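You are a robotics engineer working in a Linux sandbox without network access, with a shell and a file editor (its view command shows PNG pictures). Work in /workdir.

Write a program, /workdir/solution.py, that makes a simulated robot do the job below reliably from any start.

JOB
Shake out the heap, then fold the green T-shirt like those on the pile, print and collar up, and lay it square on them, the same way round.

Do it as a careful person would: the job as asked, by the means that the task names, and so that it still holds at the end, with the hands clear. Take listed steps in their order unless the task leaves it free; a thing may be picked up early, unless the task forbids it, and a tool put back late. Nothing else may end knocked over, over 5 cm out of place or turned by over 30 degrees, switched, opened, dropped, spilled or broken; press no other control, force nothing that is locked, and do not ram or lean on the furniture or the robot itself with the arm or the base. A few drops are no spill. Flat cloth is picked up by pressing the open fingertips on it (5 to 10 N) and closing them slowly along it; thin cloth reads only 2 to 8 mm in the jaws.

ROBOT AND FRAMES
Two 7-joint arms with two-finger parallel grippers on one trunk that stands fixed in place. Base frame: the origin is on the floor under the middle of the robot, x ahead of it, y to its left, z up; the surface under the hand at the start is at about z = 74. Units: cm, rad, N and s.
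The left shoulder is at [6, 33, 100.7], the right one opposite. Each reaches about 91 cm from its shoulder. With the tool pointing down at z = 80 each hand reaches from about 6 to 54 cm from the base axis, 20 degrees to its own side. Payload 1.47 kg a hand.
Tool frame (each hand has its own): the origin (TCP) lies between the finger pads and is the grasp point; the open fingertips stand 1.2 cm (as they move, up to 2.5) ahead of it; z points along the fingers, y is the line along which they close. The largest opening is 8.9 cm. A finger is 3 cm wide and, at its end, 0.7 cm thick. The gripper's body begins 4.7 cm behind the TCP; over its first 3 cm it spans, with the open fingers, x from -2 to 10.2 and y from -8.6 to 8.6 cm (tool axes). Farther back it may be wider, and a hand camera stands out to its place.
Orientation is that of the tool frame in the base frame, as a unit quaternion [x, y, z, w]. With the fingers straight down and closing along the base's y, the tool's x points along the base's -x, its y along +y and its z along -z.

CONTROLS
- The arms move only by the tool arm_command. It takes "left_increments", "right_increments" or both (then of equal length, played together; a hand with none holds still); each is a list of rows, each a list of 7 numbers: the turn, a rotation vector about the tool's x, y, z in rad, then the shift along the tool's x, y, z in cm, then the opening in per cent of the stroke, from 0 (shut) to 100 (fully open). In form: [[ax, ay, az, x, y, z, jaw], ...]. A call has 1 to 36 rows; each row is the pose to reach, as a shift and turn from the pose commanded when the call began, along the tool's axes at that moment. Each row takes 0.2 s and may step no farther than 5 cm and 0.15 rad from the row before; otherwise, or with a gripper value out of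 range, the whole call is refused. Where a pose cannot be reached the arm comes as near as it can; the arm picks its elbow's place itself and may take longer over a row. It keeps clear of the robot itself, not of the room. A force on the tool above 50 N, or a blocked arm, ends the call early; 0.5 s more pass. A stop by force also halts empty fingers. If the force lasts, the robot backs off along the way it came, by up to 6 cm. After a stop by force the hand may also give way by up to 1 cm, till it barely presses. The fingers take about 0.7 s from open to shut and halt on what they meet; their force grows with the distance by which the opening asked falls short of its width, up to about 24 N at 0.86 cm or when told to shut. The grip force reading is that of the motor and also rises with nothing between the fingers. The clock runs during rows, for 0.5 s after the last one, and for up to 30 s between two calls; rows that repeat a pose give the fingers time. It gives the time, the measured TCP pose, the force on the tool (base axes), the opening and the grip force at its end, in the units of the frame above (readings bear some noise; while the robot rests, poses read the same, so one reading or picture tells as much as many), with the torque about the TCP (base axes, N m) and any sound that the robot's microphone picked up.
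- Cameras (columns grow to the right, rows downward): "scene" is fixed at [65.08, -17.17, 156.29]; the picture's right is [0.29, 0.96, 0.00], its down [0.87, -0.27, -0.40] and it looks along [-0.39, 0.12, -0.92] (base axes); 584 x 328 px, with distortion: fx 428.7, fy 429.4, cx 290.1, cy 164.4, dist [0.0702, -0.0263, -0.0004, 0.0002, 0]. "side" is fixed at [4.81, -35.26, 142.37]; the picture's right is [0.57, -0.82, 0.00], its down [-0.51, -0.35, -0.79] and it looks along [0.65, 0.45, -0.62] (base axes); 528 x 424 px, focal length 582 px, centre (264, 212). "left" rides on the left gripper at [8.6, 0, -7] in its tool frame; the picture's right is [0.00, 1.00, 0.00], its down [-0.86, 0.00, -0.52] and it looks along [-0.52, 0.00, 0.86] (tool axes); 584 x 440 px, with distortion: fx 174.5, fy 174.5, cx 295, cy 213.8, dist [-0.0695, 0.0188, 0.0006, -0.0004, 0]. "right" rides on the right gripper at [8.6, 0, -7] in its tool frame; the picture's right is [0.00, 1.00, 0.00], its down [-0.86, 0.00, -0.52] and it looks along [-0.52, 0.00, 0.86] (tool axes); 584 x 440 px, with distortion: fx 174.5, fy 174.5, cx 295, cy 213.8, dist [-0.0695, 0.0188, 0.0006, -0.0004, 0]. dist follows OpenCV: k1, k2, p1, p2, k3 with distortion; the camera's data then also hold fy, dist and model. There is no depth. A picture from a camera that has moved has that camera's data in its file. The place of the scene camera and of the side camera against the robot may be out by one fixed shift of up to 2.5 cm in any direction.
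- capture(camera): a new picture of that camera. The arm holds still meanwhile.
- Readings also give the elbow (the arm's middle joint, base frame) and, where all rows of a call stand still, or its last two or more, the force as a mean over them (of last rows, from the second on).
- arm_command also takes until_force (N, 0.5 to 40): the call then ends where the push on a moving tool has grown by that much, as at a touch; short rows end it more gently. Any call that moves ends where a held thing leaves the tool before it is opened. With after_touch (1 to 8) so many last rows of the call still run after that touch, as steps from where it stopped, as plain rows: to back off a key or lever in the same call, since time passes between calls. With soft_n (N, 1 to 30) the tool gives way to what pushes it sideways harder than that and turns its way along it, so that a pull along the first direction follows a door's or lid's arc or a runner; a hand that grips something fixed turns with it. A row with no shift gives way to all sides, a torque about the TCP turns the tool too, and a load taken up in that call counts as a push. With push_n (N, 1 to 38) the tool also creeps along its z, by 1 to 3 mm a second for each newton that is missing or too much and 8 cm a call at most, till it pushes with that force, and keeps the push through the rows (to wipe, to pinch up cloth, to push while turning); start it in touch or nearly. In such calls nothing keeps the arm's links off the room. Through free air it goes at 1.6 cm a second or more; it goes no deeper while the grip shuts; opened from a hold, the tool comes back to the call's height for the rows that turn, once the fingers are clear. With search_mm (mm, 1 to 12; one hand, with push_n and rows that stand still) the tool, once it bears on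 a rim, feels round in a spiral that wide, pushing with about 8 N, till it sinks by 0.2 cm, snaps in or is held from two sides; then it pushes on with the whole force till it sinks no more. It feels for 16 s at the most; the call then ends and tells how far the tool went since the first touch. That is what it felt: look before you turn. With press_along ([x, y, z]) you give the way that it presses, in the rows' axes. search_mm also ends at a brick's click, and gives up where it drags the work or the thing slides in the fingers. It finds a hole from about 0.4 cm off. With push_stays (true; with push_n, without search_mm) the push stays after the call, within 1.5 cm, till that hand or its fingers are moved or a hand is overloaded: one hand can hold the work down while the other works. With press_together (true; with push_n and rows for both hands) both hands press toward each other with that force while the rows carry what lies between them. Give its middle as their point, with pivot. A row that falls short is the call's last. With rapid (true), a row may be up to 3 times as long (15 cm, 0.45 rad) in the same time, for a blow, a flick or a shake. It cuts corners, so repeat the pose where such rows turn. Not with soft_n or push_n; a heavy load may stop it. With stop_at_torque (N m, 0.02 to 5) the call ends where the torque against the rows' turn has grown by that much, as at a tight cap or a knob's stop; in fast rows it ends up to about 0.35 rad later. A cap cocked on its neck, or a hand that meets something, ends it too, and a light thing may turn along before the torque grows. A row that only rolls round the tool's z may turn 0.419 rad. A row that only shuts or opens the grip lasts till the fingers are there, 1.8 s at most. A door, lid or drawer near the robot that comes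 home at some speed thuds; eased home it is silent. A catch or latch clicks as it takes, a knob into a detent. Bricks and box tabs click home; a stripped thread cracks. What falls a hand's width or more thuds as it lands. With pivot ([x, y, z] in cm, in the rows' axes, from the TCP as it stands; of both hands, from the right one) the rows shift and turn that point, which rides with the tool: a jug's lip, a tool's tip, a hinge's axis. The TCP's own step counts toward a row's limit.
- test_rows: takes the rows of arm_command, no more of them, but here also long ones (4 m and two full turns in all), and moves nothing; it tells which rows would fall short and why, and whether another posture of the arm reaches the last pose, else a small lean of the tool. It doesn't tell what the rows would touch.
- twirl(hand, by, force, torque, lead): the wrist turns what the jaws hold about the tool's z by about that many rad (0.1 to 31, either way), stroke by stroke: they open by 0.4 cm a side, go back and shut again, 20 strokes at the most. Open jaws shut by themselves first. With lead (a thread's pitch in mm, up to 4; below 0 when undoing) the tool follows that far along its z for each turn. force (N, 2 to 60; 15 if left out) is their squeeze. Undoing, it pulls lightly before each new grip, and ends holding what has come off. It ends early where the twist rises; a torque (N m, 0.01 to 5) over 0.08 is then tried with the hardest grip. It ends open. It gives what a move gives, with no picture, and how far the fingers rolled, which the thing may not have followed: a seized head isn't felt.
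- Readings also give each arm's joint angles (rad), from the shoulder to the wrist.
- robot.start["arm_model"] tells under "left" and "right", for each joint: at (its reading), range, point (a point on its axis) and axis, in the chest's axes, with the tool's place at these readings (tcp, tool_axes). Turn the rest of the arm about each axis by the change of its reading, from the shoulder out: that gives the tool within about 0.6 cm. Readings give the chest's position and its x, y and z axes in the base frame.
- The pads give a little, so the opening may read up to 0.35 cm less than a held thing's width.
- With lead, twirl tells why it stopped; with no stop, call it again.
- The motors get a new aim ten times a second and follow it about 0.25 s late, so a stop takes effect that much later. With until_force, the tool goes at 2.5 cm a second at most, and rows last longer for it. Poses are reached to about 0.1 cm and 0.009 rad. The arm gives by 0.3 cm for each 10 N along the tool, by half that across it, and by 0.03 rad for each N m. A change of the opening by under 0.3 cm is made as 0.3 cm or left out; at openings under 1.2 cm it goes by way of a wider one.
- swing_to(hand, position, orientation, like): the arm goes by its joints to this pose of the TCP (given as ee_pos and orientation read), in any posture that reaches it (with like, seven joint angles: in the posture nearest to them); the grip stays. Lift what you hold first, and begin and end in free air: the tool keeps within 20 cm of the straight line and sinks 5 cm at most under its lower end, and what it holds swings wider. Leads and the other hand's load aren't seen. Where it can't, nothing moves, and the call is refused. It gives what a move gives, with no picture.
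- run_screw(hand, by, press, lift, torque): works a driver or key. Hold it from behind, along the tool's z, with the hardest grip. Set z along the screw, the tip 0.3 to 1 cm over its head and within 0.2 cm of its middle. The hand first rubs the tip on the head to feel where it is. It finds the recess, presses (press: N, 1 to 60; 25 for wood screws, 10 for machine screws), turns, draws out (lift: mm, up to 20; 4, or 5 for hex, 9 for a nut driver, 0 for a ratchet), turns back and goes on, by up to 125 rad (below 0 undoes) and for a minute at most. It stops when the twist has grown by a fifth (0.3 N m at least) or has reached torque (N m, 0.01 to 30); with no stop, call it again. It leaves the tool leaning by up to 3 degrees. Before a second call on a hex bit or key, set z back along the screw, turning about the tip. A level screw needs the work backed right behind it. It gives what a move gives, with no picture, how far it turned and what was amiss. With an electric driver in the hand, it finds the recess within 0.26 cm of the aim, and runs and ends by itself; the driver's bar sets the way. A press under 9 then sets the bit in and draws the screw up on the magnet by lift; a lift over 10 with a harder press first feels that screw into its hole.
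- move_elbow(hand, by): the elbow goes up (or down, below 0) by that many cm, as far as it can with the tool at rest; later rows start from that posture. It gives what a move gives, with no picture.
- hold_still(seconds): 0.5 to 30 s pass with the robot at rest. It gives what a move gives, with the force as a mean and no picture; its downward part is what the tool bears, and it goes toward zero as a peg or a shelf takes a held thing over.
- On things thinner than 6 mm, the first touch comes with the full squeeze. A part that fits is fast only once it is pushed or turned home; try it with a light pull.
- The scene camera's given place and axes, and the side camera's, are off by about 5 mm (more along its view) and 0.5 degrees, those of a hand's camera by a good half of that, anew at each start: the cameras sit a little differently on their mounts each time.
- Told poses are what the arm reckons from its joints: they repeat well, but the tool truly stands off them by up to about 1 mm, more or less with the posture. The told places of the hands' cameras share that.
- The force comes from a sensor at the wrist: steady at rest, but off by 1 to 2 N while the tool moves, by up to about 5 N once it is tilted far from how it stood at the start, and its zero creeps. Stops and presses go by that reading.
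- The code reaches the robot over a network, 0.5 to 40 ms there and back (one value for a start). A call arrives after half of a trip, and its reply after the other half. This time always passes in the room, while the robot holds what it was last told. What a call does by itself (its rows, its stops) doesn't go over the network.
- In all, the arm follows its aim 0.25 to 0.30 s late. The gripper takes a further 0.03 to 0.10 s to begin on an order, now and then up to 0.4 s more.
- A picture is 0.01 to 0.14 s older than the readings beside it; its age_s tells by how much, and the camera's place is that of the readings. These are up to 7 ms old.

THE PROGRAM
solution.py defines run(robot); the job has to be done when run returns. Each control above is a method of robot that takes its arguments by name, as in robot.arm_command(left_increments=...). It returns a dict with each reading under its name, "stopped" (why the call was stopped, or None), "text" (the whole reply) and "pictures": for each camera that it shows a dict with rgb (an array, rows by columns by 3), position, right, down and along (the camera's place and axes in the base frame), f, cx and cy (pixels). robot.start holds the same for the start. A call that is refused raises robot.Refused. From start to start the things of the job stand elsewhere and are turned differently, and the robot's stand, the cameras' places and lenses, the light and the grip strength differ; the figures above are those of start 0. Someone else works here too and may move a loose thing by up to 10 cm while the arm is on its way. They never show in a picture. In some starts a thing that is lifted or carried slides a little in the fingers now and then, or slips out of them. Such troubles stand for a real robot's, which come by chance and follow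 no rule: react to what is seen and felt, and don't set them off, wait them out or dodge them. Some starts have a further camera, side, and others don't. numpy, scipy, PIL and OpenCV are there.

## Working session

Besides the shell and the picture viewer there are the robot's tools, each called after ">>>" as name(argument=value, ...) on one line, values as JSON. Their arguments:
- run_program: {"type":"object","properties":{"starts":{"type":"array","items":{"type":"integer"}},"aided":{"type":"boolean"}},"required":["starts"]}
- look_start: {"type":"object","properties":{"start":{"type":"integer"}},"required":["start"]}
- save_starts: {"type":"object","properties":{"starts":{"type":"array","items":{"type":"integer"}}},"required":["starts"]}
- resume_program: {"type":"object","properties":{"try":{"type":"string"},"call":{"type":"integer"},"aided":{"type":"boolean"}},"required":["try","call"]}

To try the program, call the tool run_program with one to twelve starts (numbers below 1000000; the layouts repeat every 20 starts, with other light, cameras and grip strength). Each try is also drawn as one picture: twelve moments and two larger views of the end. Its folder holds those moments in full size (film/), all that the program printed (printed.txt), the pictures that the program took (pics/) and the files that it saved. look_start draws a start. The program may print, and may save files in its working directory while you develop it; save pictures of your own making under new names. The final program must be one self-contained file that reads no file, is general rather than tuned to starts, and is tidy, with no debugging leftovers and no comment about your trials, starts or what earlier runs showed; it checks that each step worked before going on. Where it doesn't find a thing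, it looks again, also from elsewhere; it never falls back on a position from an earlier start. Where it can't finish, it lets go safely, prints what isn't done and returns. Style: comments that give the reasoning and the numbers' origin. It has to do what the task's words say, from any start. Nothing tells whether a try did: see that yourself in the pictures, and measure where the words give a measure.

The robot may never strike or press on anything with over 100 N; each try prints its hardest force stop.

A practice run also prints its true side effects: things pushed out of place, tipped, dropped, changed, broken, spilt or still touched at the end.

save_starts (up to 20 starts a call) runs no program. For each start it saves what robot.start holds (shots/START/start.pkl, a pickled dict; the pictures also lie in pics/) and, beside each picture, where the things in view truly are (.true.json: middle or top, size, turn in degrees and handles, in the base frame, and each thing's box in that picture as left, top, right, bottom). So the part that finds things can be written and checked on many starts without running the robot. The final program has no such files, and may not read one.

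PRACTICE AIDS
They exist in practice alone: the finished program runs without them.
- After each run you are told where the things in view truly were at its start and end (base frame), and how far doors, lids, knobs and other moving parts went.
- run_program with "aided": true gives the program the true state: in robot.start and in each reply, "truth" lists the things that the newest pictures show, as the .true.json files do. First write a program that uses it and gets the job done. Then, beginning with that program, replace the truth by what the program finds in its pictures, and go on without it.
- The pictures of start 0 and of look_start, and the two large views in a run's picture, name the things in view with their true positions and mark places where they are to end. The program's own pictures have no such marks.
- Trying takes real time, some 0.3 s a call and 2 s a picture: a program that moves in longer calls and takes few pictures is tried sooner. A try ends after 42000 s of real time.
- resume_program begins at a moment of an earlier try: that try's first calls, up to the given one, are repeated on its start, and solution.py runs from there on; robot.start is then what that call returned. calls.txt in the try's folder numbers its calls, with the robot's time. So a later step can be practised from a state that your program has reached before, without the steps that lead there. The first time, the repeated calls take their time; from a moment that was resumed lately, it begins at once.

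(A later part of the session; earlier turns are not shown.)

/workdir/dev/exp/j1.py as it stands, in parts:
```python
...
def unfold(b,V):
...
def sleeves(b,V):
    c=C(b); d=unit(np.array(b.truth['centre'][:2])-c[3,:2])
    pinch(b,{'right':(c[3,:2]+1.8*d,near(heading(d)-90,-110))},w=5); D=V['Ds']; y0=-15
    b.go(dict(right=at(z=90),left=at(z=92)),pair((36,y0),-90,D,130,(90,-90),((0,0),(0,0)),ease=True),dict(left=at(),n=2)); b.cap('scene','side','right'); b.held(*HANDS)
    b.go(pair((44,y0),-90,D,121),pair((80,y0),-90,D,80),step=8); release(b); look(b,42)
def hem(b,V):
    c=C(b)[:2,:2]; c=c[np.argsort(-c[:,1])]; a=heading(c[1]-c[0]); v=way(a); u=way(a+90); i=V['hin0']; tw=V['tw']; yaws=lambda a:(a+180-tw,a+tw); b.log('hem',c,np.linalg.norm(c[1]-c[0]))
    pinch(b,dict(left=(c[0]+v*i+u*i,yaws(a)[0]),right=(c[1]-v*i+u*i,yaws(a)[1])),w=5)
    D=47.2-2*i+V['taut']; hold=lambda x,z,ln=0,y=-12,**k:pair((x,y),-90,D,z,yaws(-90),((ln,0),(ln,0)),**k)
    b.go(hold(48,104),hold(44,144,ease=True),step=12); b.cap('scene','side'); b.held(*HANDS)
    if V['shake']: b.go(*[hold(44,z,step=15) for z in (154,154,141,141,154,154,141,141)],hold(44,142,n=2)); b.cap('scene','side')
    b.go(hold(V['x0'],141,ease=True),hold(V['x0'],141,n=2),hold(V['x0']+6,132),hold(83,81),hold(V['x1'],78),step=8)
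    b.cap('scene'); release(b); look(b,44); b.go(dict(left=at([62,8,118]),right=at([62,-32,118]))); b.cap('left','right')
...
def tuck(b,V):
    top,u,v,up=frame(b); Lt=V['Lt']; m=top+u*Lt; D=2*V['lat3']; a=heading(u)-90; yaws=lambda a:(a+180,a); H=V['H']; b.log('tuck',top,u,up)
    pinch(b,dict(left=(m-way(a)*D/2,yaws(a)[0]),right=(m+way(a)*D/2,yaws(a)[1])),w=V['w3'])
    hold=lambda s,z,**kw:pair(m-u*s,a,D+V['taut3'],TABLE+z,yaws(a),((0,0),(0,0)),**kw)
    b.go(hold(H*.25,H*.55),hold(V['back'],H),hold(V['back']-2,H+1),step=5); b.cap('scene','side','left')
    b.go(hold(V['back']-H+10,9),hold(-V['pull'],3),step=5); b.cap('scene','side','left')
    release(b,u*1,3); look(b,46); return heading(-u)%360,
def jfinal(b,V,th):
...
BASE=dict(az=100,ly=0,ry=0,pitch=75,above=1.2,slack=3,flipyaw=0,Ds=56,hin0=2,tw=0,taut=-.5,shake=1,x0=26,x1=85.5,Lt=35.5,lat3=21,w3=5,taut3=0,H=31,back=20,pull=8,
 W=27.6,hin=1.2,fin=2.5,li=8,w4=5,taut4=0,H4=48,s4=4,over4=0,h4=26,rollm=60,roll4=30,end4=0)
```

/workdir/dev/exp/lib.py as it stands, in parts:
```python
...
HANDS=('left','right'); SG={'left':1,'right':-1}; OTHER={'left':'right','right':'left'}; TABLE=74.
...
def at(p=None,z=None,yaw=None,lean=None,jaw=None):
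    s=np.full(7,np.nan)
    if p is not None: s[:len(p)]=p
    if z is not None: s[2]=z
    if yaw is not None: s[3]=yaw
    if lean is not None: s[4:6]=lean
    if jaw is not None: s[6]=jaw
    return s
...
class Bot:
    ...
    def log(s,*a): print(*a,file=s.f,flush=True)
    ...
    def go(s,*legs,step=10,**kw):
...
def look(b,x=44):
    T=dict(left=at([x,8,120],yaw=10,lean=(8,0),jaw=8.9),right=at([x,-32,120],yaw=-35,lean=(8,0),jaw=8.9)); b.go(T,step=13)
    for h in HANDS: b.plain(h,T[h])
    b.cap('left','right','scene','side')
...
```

>>> run_program(starts=[0,2,3,6,7,16], aided=true)

```text
start 0: the program ran to its end; ended at 92 s after 36 calls; force stops 0; side effects: none; picture: runs/007_start0/film.png
truly, at the start (base frame, cm): green t-shirt middle [54.6, -7.7, 78.4], its own corners (two of the hem, then the upper outer ends) [[64.0, -6.9, 74.4], [53.6, -9.6, 74.2], [62.7, 4.8, 75.2], [61.5, -13.7, 74.1]], the middle of its top edge [43.7, -4.6, 74.5], 12% lying open; folded green t-shirt middle [51.6, 26.1, 76.9], turned -82.0 degrees; folded green t-shirt middle [53.0, 27.5, 74.9], turned -84.0 degrees; green capped bottle middle [32.0, -56.6, 82.8], turned -90.0 degrees; tasting glass middle [42.5, -56.6, 78.3], turned -90.0 degrees
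truly, at the end (base frame, cm): green t-shirt middle [54.6, -7.7, 78.4], its own corners (two of the hem, then the upper outer ends) [[64.0, -6.9, 74.4], [53.6, -9.6, 74.2], [62.7, 4.8, 75.2], [61.5, -13.7, 74.1]], the middle of its top edge [43.7, -4.6, 74.5], 12% lying open; folded green t-shirt middle [51.6, 26.1, 76.9], turned -82.0 degrees; folded green t-shirt middle [53.0, 27.5, 74.9], turned -84.0 degrees

start 2: the program ran to its end; ended at 92 s after 35 calls; force stops 0; side effects: none; picture: runs/007_start2/film.png
truly, at the start (base frame, cm): green t-shirt middle [53.0, -3.2, 78.4], its own corners (two of the hem, then the upper outer ends) [[43.6, -4.0, 74.4], [54.0, -1.4, 74.2], [45.0, -15.8, 75.2], [46.1, 2.7, 74.1]], the middle of its top edge [63.9, -6.4, 74.5], 12% lying open; folded green t-shirt middle [51.8, 29.1, 76.9], turned -97.0 degrees; folded green t-shirt middle [53.4, 28.9, 74.9], turned -99.0 degrees
truly, at the end (base frame, cm): green t-shirt middle [53.0, -3.2, 78.3], its own corners (two of the hem, then the upper outer ends) [[43.6, -4.0, 74.4], [54.0, -1.4, 74.2], [45.0, -15.8, 75.2], [46.1, 2.7, 74.1]], the middle of its top edge [63.9, -6.4, 74.5], 12% lying open; folded green t-shirt middle [51.8, 29.1, 76.9], turned -97.0 degrees; folded green t-shirt middle [53.4, 28.9, 74.9], turned -99.0 degrees

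start 3: the program ran to its end; ended at 95 s after 37 calls; force stops 0; side effects: none; picture: runs/007_start3/film.png
truly, at the start (base frame, cm): green t-shirt middle [53.0, -3.2, 78.4], its own corners (two of the hem, then the upper outer ends) [[43.6, -4.0, 74.4], [54.0, -1.4, 74.2], [45.0, -15.8, 75.2], [46.1, 2.7, 74.1]], the middle of its top edge [63.9, -6.4, 74.5], 12% lying open; folded green t-shirt middle [53.6, 26.8, 76.9], turned -101.0 degrees; green capped bottle middle [32.0, -56.6, 82.8], turned -90.0 degrees; folded green t-shirt middle [55.1, 27.0, 74.9], turned -103.0 degrees; tasting glass middle [42.5, -56.6, 78.3], turned -90.0 degrees
truly, at the end (base frame, cm): green t-shirt middle [53.0, -3.2, 78.3], its own corners (two of the hem, then the upper outer ends) [[43.6, -4.0, 74.4], [54.0, -1.4, 74.2], [45.1, -15.9, 75.2], [46.1, 2.7, 74.1]], the middle of its top edge [63.9, -6.4, 74.5], 12% lying open; folded green t-shirt middle [53.6, 26.8, 76.9], turned -101.0 degrees; folded green t-shirt middle [55.1, 27.0, 74.9], turned -103.0 degrees

start 6: the program ran to its end; ended at 101 s after 37 calls; force stops 0; side effects: none; picture: runs/007_start6/film.png
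truly, at the start (base frame, cm): green t-shirt middle [54.6, -7.7, 78.4], its own corners (two of the hem, then the upper outer ends) [[64.0, -6.9, 74.4], [53.6, -9.6, 74.2], [62.7, 4.8, 75.2], [61.5, -13.7, 74.1]], the middle of its top edge [43.7, -4.6, 74.5], 12% lying open; tasting glass middle [42.5, -56.6, 78.3], turned -90.0 degrees; green capped bottle middle [32.0, -56.6, 82.8], turned -90.0 degrees; folded green t-shirt middle [47.9, 25.8, 76.9], turned -85.0 degrees; folded green t-shirt middle [49.4, 26.8, 74.9], turned -88.0 degrees; tasting glass middle [42.5, -65.0, 78.3], turned -90.0 degrees; tasting tray middle [44.5, -65.0, 75.1], turned -90.0 degrees; yellow capped bottle middle [32.0, -65.0, 82.8], turned -90.0 degrees
truly, at the end (base frame, cm): green t-shirt middle [54.6, -7.8, 78.3], its own corners (two of the hem, then the upper outer ends) [[64.0, -6.9, 74.4], [53.6, -9.6, 74.2], [62.6, 4.9, 75.2], [61.5, -13.7, 74.1]], the middle of its top edge [43.7, -4.6, 74.5], 12% lying open; folded green t-shirt middle [47.9, 25.8, 76.9], turned -85.0 degrees; folded green t-shirt middle [49.4, 26.8, 74.9], turned -88.0 degrees

start 7: the program ran to its end; ended at 96 s after 38 calls; force stops 0; side effects: none; picture: runs/007_start7/film.png
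truly, at the start (base frame, cm): green t-shirt middle [53.0, -3.2, 78.4], its own corners (two of the hem, then the upper outer ends) [[43.6, -4.0, 74.4], [54.0, -1.4, 74.2], [45.0, -15.8, 75.2], [46.1, 2.7, 74.1]], the middle of its top edge [63.9, -6.4, 74.5], 12% lying open; folded green t-shirt middle [50.3, 31.0, 76.9], turned -91.0 degrees; folded green t-shirt middle [52.0, 31.2, 74.9], turned -94.0 degrees
truly, at the end (base frame, cm): green t-shirt middle [53.0, -3.2, 78.3], its own corners (two of the hem, then the upper outer ends) [[43.6, -4.0, 74.4], [54.0, -1.4, 74.2], [45.0, -15.9, 75.2], [46.1, 2.7, 74.1]], the middle of its top edge [63.9, -6.4, 74.5], 12% lying open; folded green t-shirt middle [50.3, 31.0, 76.9], turned -91.0 degrees; folded green t-shirt middle [52.0, 31.2, 74.9], turned -94.0 degrees

start 16: the program ran to its end; ended at 95 s after 36 calls; force stops 0; side effects: none; picture: runs/007_start16/film.png
truly, at the start (base frame, cm): green t-shirt middle [54.6, -7.7, 78.4], its own corners (two of the hem, then the upper outer ends) [[64.0, -6.9, 74.4], [53.6, -9.6, 74.2], [62.7, 4.8, 75.2], [61.5, -13.7, 74.1]], the middle of its top edge [43.7, -4.6, 74.5], 12% lying open; tasting glass middle [42.5, -56.6, 78.3], turned -90.0 degrees; green capped bottle middle [32.0, -56.6, 82.8], turned -90.0 degrees; folded green t-shirt middle [55.5, 24.8, 76.9], turned -78.0 degrees; folded green t-shirt middle [56.8, 26.1, 74.9], turned -81.0 degrees; tasting glass middle [42.5, -65.0, 78.3], turned -90.0 degrees; yellow capped bottle middle [32.0, -65.0, 82.8], turned -90.0 degrees; tasting tray middle [44.5, -65.0, 75.1], turned -90.0 degrees
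truly, at the end (base frame, cm): green t-shirt middle [54.6, -7.8, 78.3], its own corners (two of the hem, then the upper outer ends) [[64.0, -6.9, 74.4], [53.6, -9.6, 74.2], [62.6, 4.9, 75.2], [61.5, -13.7, 74.1]], the middle of its top edge [43.7, -4.6, 74.5], 12% lying open; folded green t-shirt middle [55.5, 24.8, 76.9], turned -78.0 degrees; folded green t-shirt middle [56.8, 26.1, 74.9], turned -81.0 degrees
```

```bash
cd /workdir; cat > dev/sl.sh <<'EOF'
grep -v '^cap' $1/log.txt | sed 's/F\[[^]]*\]//' | sed 's/^\(swing\|hang\|hem\|tuck\|j \|LOST\)/go# \1/' | tr -d '\n' | sed 's/go/\ngo/g; s/  */ /g; s/, /,/g' | cut -c1-${2:-190}
EOF
for s in 0 2 3 6 7 16; do echo "== $s $(head -1 runs/007_start$s/log.txt)"; grep -n -E "OFF|!!|swing" runs/007_start$s/log.txt | cut -c1-190 | head -12; done; bash dev/sl.sh runs/007_start7
```

```text
== 0 0 {'li': 0}
2:swing right [1.492, -0.819, -0.916, 2.094, -0.62, 1.613, -2.407] -> [0.237, -0.518, -0.129, 1.939, -0.084, 1.576, -2.419] dt 2.2
== 2 1 {'li': 0, 'ly': 15}
36:     l [79.9, 13.0, 93.3] OFF 0.7 F[-0.3, 0.0, -3.5] w3.53 q[0.4, 0.9, -0.3, 1.0, 0.3, 1.0, -1.4] 
== 3 2 {'li': 8}
2:swing right [1.386, -0.572, -0.833, 2.183, -0.417, 1.384, -2.419] -> [0.241, -0.518, -0.134, 1.939, -0.08, 1.578, -2.417] dt 2.1
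37:     l [79.8, 13.0, 93.2] OFF 0.8 F[0.5, -0.1, -3.0] w3.51 q[0.4, 0.9, -0.2, 1.0, 0.2, 0.9, -1.4] 
38:     r [79.8, -43.0, 93.2] OFF 0.8 F[-0.8, 0.1, -2.8] w3.44 q[-0.2, 0.8, 0.1, 1.0, -0.1, 1.0, -1.7]
103:swing left [-0.878, 0.475, 1.979, 1.464, -0.572, 1.772, -1.984] -> [0.602, -0.091, 0.026, 1.496, -0.084, 1.621, -2.349] dt 3.7
== 6 3 {'li': 4, 'pitch': 65}
2:swing right [-1.435, 0.796, 1.894, 1.871, -0.745, 1.581, -2.567] -> [0.236, -0.52, -0.129, 1.941, -0.082, 1.576, -2.416] dt 3.1
37:     l [79.9, 13.0, 93.3] OFF 0.7 F[-0.3, 0.2, -0.3] w3.53 q[0.4, 0.9, -0.3, 1.0, 0.3, 1.0, -1.4] 
103:swing left [-0.316, -0.134, 0.846, 1.484, 0.028, 1.628, -2.436] -> [0.616, -0.096, 0.007, 1.506, -0.079, 1.614, -2.354] dt 1.9
== 7 4 {'li': 8, 'rollm': 45}
2:swing right [1.414, -0.536, -0.819, 2.073, -0.386, 1.463, -2.428] -> [0.241, -0.518, -0.134, 1.939, -0.08, 1.576, -2.421] dt 2.1
68:     r [60.3, -33.0, 86.8] OFF 0.8 F[0.0, 0.0, 0.0] w5.04 q[-0.4, 0.4, 0.4, 1.9, -0.2, 0.9, -1.4]
103:swing left [-0.576, -0.192, 1.038, 1.484, 0.101, 1.628, -2.489] -> [0.606, -0.094, 0.017, 1.503, -0.077, 1.614, -2.347] dt 2.2
104:swing right [-1.237, 1.044, 2.419, 1.66, -0.927, 2.129, -1.672] -> [0.072, -0.363, -0.03, 1.763, -0.017, 1.599, -2.485] dt 4.2
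== 16 5 {'li': 0, 'ly': 15, 'ry': -10, 'pitch': 85}
2:swing right [1.126, -0.469, -0.894, 2.068, -0.367, 1.395, -2.786] -> [0.239, -0.518, -0.134, 1.937, -0.08, 1.58, -2.421] dt 1.8
37:     l [79.8, 12.9, 93.3] OFF 0.7 F[-0.3, 0.7, -2.6] w3.45 q[0.3, 0.9, -0.1, 1.0, 0.1, 0.9, -1.3] 
4 {'li': 8,'rollm': 45}
go# swing right [1.414,-0.536,-0.819,2.073,-0.386,1.463,-2.428] -> [0.241,-0.518,-0.134,1.939,-0.08,1.576,-2.421] dt 2.1
go 1 real 2 t 2.8 dt 0.7 l [38.1,8.0,119.9] w8.88 q[0.9,-0.2,-0.1,1.7,-0.1,1.6,-2.2] r [38.0,-32.0,120.0] w8.88 q[0.2,-0.6,-0.1,1.9,-0.1,1.7,-2.4]
go 10 real 76 t 5.4 dt 2.6 l [61.0,3.8,86.1] w4.99 q[0.7,0.6,-0.3,1.5,0.2,1.1,-0.4]
go 19 real 166 t 9.7 dt 4.3 l [51.7,5.8,163.0] w4.99 q[0.7,-0.0,-0.1,1.0,-0.0,0.7,-1.0] r [63.7,-19.4,100.1] w8.88 q[-0.2,0.7,0.0,1.4,1.1,1.7,1.0]
go 2 real 3 t 10.7 dt 1.0 r [49.7,-21.7,100.1] w8.88 q[-0.3,0.3,-0.0,2.0,1.1,1.7,0.8]
go# hang 71.45628033979938 0
go 3 real 7 t 12.6 dt 1.9 r [46.8,-0.7,96.1] w8.88 q[0.0,0.2,0.2,2.2,1.4,1.3,0.8]
go 3 real 115 t 14.6 dt 2.0 r [44.9,10.4,93.1] w8.88 q[0.2,0.4,0.3,2.1,1.6,1.1,0.7]
go 4 real 189 t 16.5 dt 1.9 r [44.9,10.3,93.2] w0.0 q[0.2,0.4,0.3,2.1,1.6,1.1,0.7]
go 9 real 126 t 18.9 dt 2.4 l [40.0,27.5,122.0] w4.99 q[0.5,-0.3,-0.2,1.6,-0.1,1.8,-1.3] r [40.0,-41.1,121.9] w0.0 q[-0.3,-0.3,0.0,1.6,0.0,1.8,1.3]
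go 8 real 7 t 21.0 dt 2.1 l [76.3,27.4,82.5] w4.99 q[0.2,1.0,-0.3,0.9,0.3,1.2,-1.6] r [76.1,-40.9,82.4] w0.0 q[-0.1,1.0,0.1,0.9,-0.0,1.2,1.5]
go 16 real 10 t 25.0 dt 4.0 r [37.9,-27.9,117.7] w8.88 q[-0.1,-0.6,0.2,2.0,0.1,1.6,-2.4]
go 7 real 5 t 26.9 dt 1.9 r [45.3,-26.8,86.0] w4.96 q[-0.1,-0.1,0.3,2.5,0.0,0.8,-2.1]
go 11 real 7 t 29.7 dt 2.8 l [36.0,13.2,130.0] w4.99 q[0.7,-0.1,-0.1,1.1,-0.0,2.1,-1.0] r [36.0,-43.0,130.0] w4.96 q[-0.4,-0.2,0.0,1.3,0.0,2.1,-1.9]
go 9 real 8 t 33.0 dt 3.3 l [80.0,12.8,82.2] w4.99 q[0.4,1.1,-0.2,0.9,0.2,0.9,-1.4] r [80.2,-42.8,82.4] w4.96 q[-0.2,1.0,0.1,0.9,-0.1,1.0,-1.6]
go 5 real 5 t 34.5 dt 1.5 l [79.9,13.0,93.6] w3.48 q[0.4,0.9,-0.2,1.0,0.2,1.0,-1.4] r [79.9,-43.0,93.6] w3.44 q[-0.2,0.8,0.2,1.0,-0.1,1.1,-1.6]
go 5 real 5 t 36.3 dt 1.8 l [41.7,8.2,120.2] w8.88 q[0.7,-0.2,0.0,1.6,-0.1,1.6,-2.3] r [41.8,-31.9,120.3] w8.83 q[-0.3,-0.4,0.2,1.8,0.1,1.6,-2.6]
go# hem [[ 41 9] [ 41 -38]] 47.0
go 7 real 7 t 39.1 dt 2.8 l [42.8,7.2,85.6] w4.96 q[0.6,0.1,0.1,2.3,-0.0,0.8,-1.0] r [42.8,-36.0,85.6] w4.99 q[-0.5,-0.2,0.4,2.6,0.1,0.7,-1.7]
go 8 real 7 t 41.5 dt 2.4 l [44.0,9.2,144.0] w4.96 q[0.5,-0.1,0.1,1.0,0.0,1.6,-1.0] r [44.1,-33.3,144.1] w4.99 q[-0.5,-0.2,0.3,0.9,0.1,1.8,-1.6]
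go 14 real 9 t 45.0 dt 3.5 l [44.1,9.3,141.9] w4.96 q[0.6,-0.1,-0.0,1.0,-0.0,1.7,-1.0] r [44.1,-33.4,141.9] w4.99 q[-0.4,-0.2,0.3,1.0,0.1,1.8,-1.6]
go 17 real 12 t 49.0 dt 4.0 l [85.5,9.3,81.8] w4.96 q[0.3,1.2,-0.1,0.9,0.1,0.4,-1.3] r [85.6,-33.6,82.0] w4.99 q[-0.2,1.1,0.3,0.9,-0.4,0.7,-1.4]
go 5 real 7 t 51.9 dt 2.9 l [85.4,9.3,93.7] w3.52 q[0.3,1.0,-0.0,1.0,0.1,0.5,-1.3] r [85.4,-33.3,93.8] w3.48 q[-0.2,0.9,0.4,1.0,-0.4,0.8,-1.4]
go 6 real 6 t 53.6 dt 1.7 l [44.1,8.0,119.6] w8.88 q[0.4,-0.1,0.2,1.5,-0.1,1.6,-2.4] r [44.0,-32.1,119.5] w8.83 q[-0.6,-0.4,0.4,1.8,0.2,1.6,-2.7]
go 2 real 3 t 54.7 dt 1.1 l [61.8,8.0,118.3] w8.88 q[0.4,0.4,0.1,0.9,-0.1,1.6,-2.5] r [61.9,-32.0,118.1] w8.83 q[-0.4,0.3,0.6,1.1,-0.2,1.6,-2.4]
go# tuck [ 24.5 -12. ] [1. 0.] True
go 8 real 8 t 57.9 dt 3.2 l [60.3,9.0,86.6] w4.96 q[0.5,0.5,-0.1,1.7,0.0,1.0,-1.2] r [60.3,-33.0,86.8] OFF 0.8 w5.04 q[-0.4,0.4,0.4,1.9,-0.2,0.9,-1.4]
go 7 real 6 t 60.0 dt 2.1 l [42.0,9.0,106.0] w4.96 q[0.6,-0.2,0.0,1.9,0.0,1.4,-1.0] r [42.1,-33.0,106.0] w5.04 q[-0.5,-0.4,0.4,2.2,0.2,1.4,-1.7]
go 8 real 6 t 62.3 dt 2.3 l [68.1,9.1,86.1] w4.96 q[0.4,0.8,-0.1,1.2,0.1,1.2,-1.2] r [68.0,-33.1,86.1] w5.04 q[-0.3,0.6,0.4,1.5,-0.3,1.1,-1.4]
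go 5 real 4 t 63.8 dt 1.5 l [69.0,9.0,97.7] w3.0 q[0.4,0.7,-0.1,1.0,0.0,1.4,-1.2] r [69.0,-33.1,97.7] w3.0 q[-0.3,0.6,0.4,1.2,-0.2,1.4,-1.4]
go 4 real 4 t 65.2 dt 1.4 l [45.9,7.9,120.1] w8.88 q[0.4,-0.0,0.2,1.4,-0.1,1.6,-2.4] r [45.9,-32.0,120.1] w8.88 q[-0.5,-0.4,0.4,1.7,0.2,1.6,-2.7]
go# j [ 32.5 -12. ] 7.5 35.15 23.95
go 12 real 56 t 68.2 dt 3.0 l [41.4,1.8,86.1] w5.04 q[0.4,0.1,0.3,2.3,-0.2,0.7,0.9] r [64.8,1.6,86.0] w4.96 q[0.2,1.0,0.6,1.0,-0.5,1.3,-2.4]
go 6 real 60 t 70.9 dt 2.7 l [41.1,-12.1,126.0] w5.04 q[0.6,0.3,0.5,1.0,-0.3,1.6,1.0] r [65.3,-12.3,125.9] w4.96 q[-0.2,0.4,0.7,0.9,-0.3,1.4,-2.7]
go 15 real 12 t 75.3 dt 4.4 l [58.9,15.1,131.7] w5.04 q[-0.0,0.2,0.4,1.0,-0.0,1.5,-2.8] r [35.0,14.0,131.4] w4.96 q[-0.0,-0.0,0.9,1.3,0.3,1.3,0.9]
go 9 real 8 t 78.5 dt 3.2 l [59.5,44.4,106.0] w5.04 q[-0.9,0.6,1.1,1.2,-0.5,1.8,-3.1] r [35.5,43.2,105.2] w4.96 q[0.8,0.8,0.6,1.1,-0.4,0.6,1.4]
go 10 real 10 t 82.1 dt 3.6 l [58.9,16.1,82.0] w5.04 q[-0.0,0.9,0.8,1.4,-0.9,1.6,-2.3] r [34.8,16.4,81.8] w4.96 q[0.4,0.5,0.5,2.3,-0.5,-0.0,1.4]
go 5 real 8 t 84.7 dt 2.6 l [58.8,13.9,93.8] w2.48 q[0.0,0.8,0.8,1.2,-0.8,1.8,-2.4] r [34.9,14.2,94.0] w2.44 q[-0.4,0.2,1.4,2.3,-0.1,0.3,1.1]
go 8 real 9 t 88.0 dt 3.3 l [44.1,7.8,120.2] w8.83 q[-0.6,-0.2,1.0,1.5,0.1,1.6,-2.5] r [44.0,-32.0,120.0] w8.88 q[-1.2,1.0,2.4,1.7,-0.9,2.1,-1.7]
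go# swing left [-0.576,-0.192,1.038,1.484,0.101,1.628,-2.489] -> [0.606,-0.094,0.017,1.503,-0.077,1.614,-2.347] dt 2.2
go# swing right [-1.237,1.044,2.419,1.66,-0.927,2.129,-1.672] -> [0.072,-0.363,-0.03,1.763,-0.017,1.599,-2.485] dt 4.2
go 3 real 5 t 96.3 dt 1.9 l [42.4,30.9,108.0] w8.83 q[0.5,-0.5,-0.3,2.2,-0.2,1.3,-2.7]
```

```bash
cd /workdir; cat > /tmp/run8.py <<'EOF'
def run(robot):
    b=Bot(robot); V=dict(BASE,li=0,end4=3); k=LANE[int(round(robot.start['left_ee_pos'][0]*100))]; V.update(VAR[k]); b.log(k,VAR[k])
    for attempt in range(2):
        try:
            unfold(b,V); sleeves(b,V); hem(b,V); r=tuck(b,V); jfinal(b,V,*r); return
        except Lost as e:
            print('lost',e,b.last['t'])
            if b.last['t']>26: return
            b.go({h:at(jaw=8.9) for h in HANDS}); look(b)
VAR=[{},dict(H=39,back=26,w4=7,above=2),dict(end4=1,roll4=0,shake=0,Lt=34.5,Ds=62),dict(hin=2.2,w4=4,taut4=1,roll4=45,pitch=65),dict(over4=2,h4=22,taut=.5,hin0=1.5),dict(ly=15,fin=3.5,lat3=19.5,H=28,back=17,above=2)]
LANE={4502:0,4540:1,4570:2,4198:3,3721:4,3776:5}
EOF
cat dev/exp/lib.py dev/exp/j1.py /tmp/run8.py > solution.py; python3 -c "import solution"
```

```text
(no output)
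```

>>> run_program(starts=[13,14,15,17,18,19], aided=true)

```text
start 13: the simulator could not run this start; take another

start 14: the simulator could not run this start; take another

start 15: the simulator could not run this start; take another

start 17: the simulator could not run this start; take another

start 18: the program ran to its end; ended at 132 s after 128 calls; force stops 0; side effects: none; picture: runs/008_start18/film.png
truly, at the start (base frame, cm): green t-shirt middle [54.6, -7.7, 78.4], its own corners (two of the hem, then the upper outer ends) [[64.0, -6.9, 74.4], [53.6, -9.6, 74.2], [62.7, 4.8, 75.2], [61.5, -13.7, 74.1]], the middle of its top edge [43.7, -4.6, 74.5], 12% lying open; folded green t-shirt middle [50.6, 28.1, 76.9], turned -93.0 degrees; folded green t-shirt middle [52.3, 28.0, 74.9], turned -96.0 degrees
truly, at the end (base frame, cm): green t-shirt middle [50.1, 27.8, 81.1], its own corners (two of the hem, then the upper outer ends) [[56.0, 29.9, 78.2], [56.2, 30.0, 83.5], [45.3, 31.1, 81.1], [48.7, 17.4, 78.0]], the middle of its top edge [57.2, 36.3, 83.7], 13% lying open; folded green t-shirt middle [50.0, 28.7, 76.9], turned -94.0 degrees; folded green t-shirt middle [51.7, 28.5, 74.9], turned -96.0 degrees

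start 19: the simulator could not run this start; take another
```

```bash
cd /workdir; ls runs | tail -20; ls runs/008_start18 runs/008_start13 2>/dev/null | head -40; bash dev/sl.sh runs/008_start18 | head -150
```

```text
005_start5
005_start7
006_start0
006_start16
006_start2
006_start3
006_start6
006_start7
007_start0
007_start16
007_start2
007_start3
007_start6
007_start7
008_start13
008_start14
008_start15
008_start17
008_start18
008_start19
runs/008_start13:
log.txt
pics
printed.txt
solution.py

runs/008_start18:
calls.txt
film
film.png
log.txt
pics
printed.txt
solution.py
4 {'over4': 2,'h4': 22,'taut': 0.5,'hin0': 1.5}
go# swing right [1.379,-0.593,-0.768,2.033,-0.398,1.56,-2.435] -> [0.246,-0.515,-0.138,1.936,-0.082,1.581,-2.421] dt 2.0
go 1 real 3 t 3.6 dt 1.6 l [38.0,8.0,120.0] w8.88 q[0.9,-0.3,-0.2,1.7,-0.1,1.6,-2.2] r [38.0,-31.9,120.0] w8.88 q[0.2,-0.6,-0.1,1.9,-0.1,1.6,-2.4]
go 10 real 71 t 6.3 dt 2.7 l [61.8,3.7,77.7] w4.96 q[0.7,0.8,-0.3,1.5,0.3,0.9,-0.2]
go 7 ['push_n'] real 427 t 10.1 dt 3.8 l [62.0,3.4,76.9] OFF 0.9 w0.36 q[0.7,0.8,-0.3,1.5,0.3,0.9,-0.2]
go 19 real 322 t 15.2 dt 5.1 l [51.7,5.8,162.5] w0.32 q[0.7,-0.0,-0.1,1.0,-0.0,0.6,-1.0] r [63.6,-19.5,100.1] w8.88 q[-0.2,0.7,0.0,1.4,1.1,1.7,1.0]
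go 2 real 28 t 16.5 dt 1.3 r [49.8,-21.8,100.1] w8.88 q[-0.3,0.3,-0.0,2.0,1.1,1.7,0.8]
go# hang 78.74287269334285 0
go 2 real 35 t 18.3 dt 1.8 r [51.7,-8.8,88.4] w8.88 q[-0.1,0.5,0.1,2.0,1.3,1.4,0.6]
go 3 real 20 t 19.7 dt 1.4 r [50.4,0.8,85.8] w8.88 q[0.0,0.6,0.2,2.0,1.4,1.2,0.6]
go 4 real 151 t 27.7 dt 8.0 r [50.3,0.9,85.8] w0.28 q[0.1,0.6,0.2,2.0,1.4,1.2,0.6]
go 9 real 62 t 30.1 dt 2.4 l [40.0,34.6,122.1] w0.32 q[0.5,-0.4,-0.4,1.6,-0.1,1.8,-1.5] r [39.8,-41.0,121.9] w0.28 q[-0.3,-0.3,0.0,1.6,0.0,1.8,1.3]
go 9 real 50 t 32.5 dt 2.4 l [76.0,34.5,80.3] w0.32 q[0.2,1.1,-0.4,1.0,0.3,1.2,-1.7] r [76.1,-41.1,80.2] w0.28 q[-0.1,1.0,0.0,1.0,-0.0,1.1,1.5]
go 16 real 104 t 36.8 dt 4.3 r [38.0,-28.1,118.0] w8.88 q[-0.1,-0.6,0.2,2.0,0.1,1.6,-2.4]
go 7 real 53 t 38.9 dt 2.1 r [41.8,-14.0,77.2] w5.04 q[-0.1,0.2,0.5,2.5,-0.2,0.5,-1.5]
go 7 ['push_n'] real 112 t 42.1 dt 3.2 r [41.9,-14.1,76.8] w0.52 q[-0.1,0.2,0.5,2.5,-0.2,0.5,-1.5]
go 12 real 88 t 45.0 dt 2.9 l [36.2,13.2,130.2] w0.32 q[0.8,-0.1,-0.2,1.1,-0.0,2.1,-1.0] r [36.4,-42.9,129.8] w0.48 q[-0.4,-0.2,0.1,1.2,0.0,2.1,-1.9]
go 9 real 47 t 47.5 dt 2.5 l [79.8,13.0,80.2] w0.32 q[0.4,1.1,-0.2,1.0,0.3,0.8,-1.4] r [80.1,-42.8,80.3] w0.48 q[-0.2,1.1,0.1,1.0,-0.1,0.9,-1.7]
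go 5 real 30 t 50.2 dt 2.7 l [80.0,12.9,91.1] OFF 0.9 w3.52 q[0.4,0.9,-0.3,0.9,0.3,1.0,-1.4] r [79.8,-43.1,91.2] OFF 0.9 w3.48 q[-0.2,0.9,0.1,1.0,-0.1,1.0,-1.7]
go 5 real 5 t 52.7 dt 2.5 l [42.0,8.1,120.3] w8.84 q[0.7,-0.1,-0.0,1.5,-0.1,1.6,-2.3] r [42.1,-31.8,120.2] w8.88 q[-0.3,-0.4,0.2,1.8,0.1,1.6,-2.6]
go# hem [[ 42. -1.9] [ 36.9 -44.1]] 42.50705823742688
go 7 real 23 t 55.5 dt 2.8 l [43.3,-3.5,77.4] w4.96 q[0.8,0.5,0.0,2.0,-0.0,0.7,-0.9] r [38.5,-42.7,77.4] w5.0 q[-0.6,-0.0,0.3,2.7,0.0,0.4,-1.8]
go 7 ['push_n'] real 83 t 59.3 dt 3.8 l [43.4,-3.8,76.9] w0.48 q[0.8,0.5,0.0,2.0,-0.0,0.6,-0.9] r [38.8,-42.9,76.7] w0.4 q[-0.6,0.0,0.3,2.7,-0.0,0.4,-1.7]
go 9 real 60 t 61.9 dt 2.6 l [43.9,10.0,143.5] w0.44 q[0.6,-0.1,-0.0,1.0,-0.0,1.6,-1.0] r [44.0,-34.1,143.5] w0.4 q[-0.5,-0.2,0.3,1.0,0.2,1.8,-1.7]
go 14 real 93 t 65.3 dt 3.4 l [44.0,10.3,142.0] w0.44 q[0.6,-0.1,-0.1,1.0,-0.0,1.7,-1.0] r [44.0,-34.2,142.0] w0.36 q[-0.4,-0.2,0.3,1.0,0.1,1.8,-1.7]
go 18 real 115 t 69.7 dt 4.4 l [85.6,10.1,78.3] w0.4 q[0.3,1.2,-0.1,0.9,0.1,0.4,-1.4] r [85.5,-34.5,78.0] w0.36 q[-0.2,1.2,0.3,0.9,-0.4,0.6,-1.4]
go 5 real 49 t 71.7 dt 2.0 l [85.4,10.7,89.5] w3.52 q[0.3,1.0,-0.1,1.0,0.1,0.6,-1.4] r [85.4,-34.6,89.6] w3.52 q[-0.2,1.0,0.3,1.0,-0.4,0.8,-1.4]
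go 6 real 7 t 74.2 dt 2.5 l [44.0,8.1,119.8] w8.88 q[0.5,-0.1,0.2,1.5,-0.1,1.6,-2.4] r [44.1,-32.0,120.1] w8.88 q[-0.6,-0.4,0.4,1.8,0.2,1.6,-2.7]
go 2 real 3 t 75.5 dt 1.3 l [62.1,8.0,117.9] w8.88 q[0.4,0.4,0.1,0.9,-0.1,1.6,-2.5] r [62.0,-32.0,117.8] w8.88 q[-0.4,0.3,0.6,1.1,-0.2,1.6,-2.4]
go# tuck [30.49486712 3.10936397] [ 0.97289511 -0.23124685] True
go 7 real 41 t 78.3 dt 2.8 l [70.0,15.0,77.7] w5.0 q[0.4,0.9,-0.1,1.3,0.1,1.0,-1.6] r [60.2,-25.5,77.5] w5.0 q[-0.2,0.6,0.4,1.9,-0.3,0.7,-1.0]
go 7 ['push_n'] real 212 t 86.0 dt 7.7 l [70.0,15.3,76.7] w0.4 q[0.4,0.9,-0.1,1.3,0.1,1.0,-1.6] r [60.4,-25.4,76.7] w0.44 q[-0.2,0.6,0.4,1.9,-0.3,0.7,-1.0]
go 9 real 69 t 88.5 dt 2.5 l [52.2,19.5,105.5] w0.4 q[0.4,0.0,-0.1,1.8,0.0,1.4,-1.5] r [42.6,-21.4,105.6] w0.44 q[-0.3,-0.4,0.5,2.1,0.2,1.4,-1.2]
go 8 real 69 t 90.9 dt 2.4 l [77.7,13.5,77.2] w0.4 q[0.3,1.1,-0.1,1.0,0.1,0.9,-1.6] r [68.0,-27.4,77.0] w0.44 q[-0.2,0.8,0.4,1.5,-0.3,0.9,-1.0]
go 5 real 48 t 93.9 dt 3.0 l [78.6,13.2,88.3] OFF 0.7 w2.96 q[0.3,0.9,-0.1,1.0,0.1,1.0,-1.6] r [68.8,-27.7,88.8] w3.04 q[-0.2,0.7,0.4,1.4,-0.3,1.1,-1.1]
go 4 real 5 t 96.1 dt 2.2 l [46.3,7.9,120.3] w8.88 q[0.5,-0.0,0.1,1.4,-0.1,1.6,-2.4] r [46.1,-32.0,120.0] w8.88 q[-0.5,-0.3,0.4,1.7,0.1,1.6,-2.6]
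go# j [38.39486712 -0.09063603] 20.415983397351592 41.6079916986758 17.492008301324205
go 11 real 21 t 99.0 dt 2.9 l [62.5,8.4,77.1] w5.04 q[0.5,0.7,-0.2,1.6,0.1,0.8,0.1] r [79.1,3.3,77.9] w5.0 q[0.2,1.3,0.5,0.9,-0.7,0.5,-2.1]
go 7 ['push_n'] real 266 t 106.8 dt 7.8 l [62.8,8.5,77.1] w0.8 q[0.5,0.7,-0.2,1.6,0.2,0.8,0.1] r [80.0,3.6,76.8] OFF 1.2 w0.0 q[0.2,1.3,0.5,0.8,-0.7,0.5,-2.2]
go 6 real 77 t 108.1 dt 1.3 l [61.5,2.3,100.1] OFF 27.1 w0.76 q[0.6,0.6,-0.1,1.2,0.1,1.4,0.3] r [78.2,-2.8,99.7] OFF 27.1 w0.0 q[0.1,0.9,0.6,1.0,-0.5,0.9,-2.3] !! left hand out of reach,appr
go 18 real 159 t 113.2 dt 5.1 l [49.0,11.8,132.7] OFF 1.5 w0.68 q[0.3,0.3,0.2,0.7,-0.1,2.0,-2.8] r [29.6,14.7,130.4] OFF 2.8 w0.0 q[0.3,-0.1,0.6,1.3,0.3,1.3,1.0]
go 10 real 86 t 116.8 dt 3.6 l [50.2,44.4,102.1] w0.68 q[1.3,-0.5,-1.3,2.0,-0.5,1.4,-3.1] r [32.6,43.1,100.7] w0.0 q[0.8,0.8,0.6,1.4,0.2,0.0,0.9]
go 11 real 133 t 119.7 dt 2.9 l [48.9,17.0,81.4] w0.76 q[2.8,-0.6,-2.1,2.0,-1.0,1.3,-2.0] r [31.1,16.5,80.5] OFF 1.1 w0.0 q[0.5,0.4,0.6,2.3,0.2,-0.0,0.9]
go 5 real 265 t 123.4 dt 3.7 l [48.6,14.8,92.7] w2.44 q[2.7,-0.5,-2.0,1.9,-0.8,1.6,-2.2] r [31.1,14.5,92.0] w2.48 q[0.1,0.1,1.0,2.3,0.5,0.3,0.7]
go 8 real 28 t 126.4 dt 3.0 l [43.1,6.0,119.3] OFF 2.3 w8.88 q[2.1,-0.2,-1.2,1.5,-0.4,1.7,-2.0] r [46.3,-29.0,122.8] OFF 4.7 w8.88 q[0.1,-0.3,-0.0,1.6,-0.0,1.6,-2.5]
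go# swing left [2.112,-0.246,-1.176,1.487,-0.396,1.681,-2.044] -> [0.668,-0.089,-0.037,1.496,-0.087,1.623,-2.342] dt 3.2
go 3 real 4 t 131.6 dt 2.0 l [42.2,28.5,108.0] w8.88 q[0.5,-0.5,-0.3,2.2,-0.2,1.3,-2.7]
```

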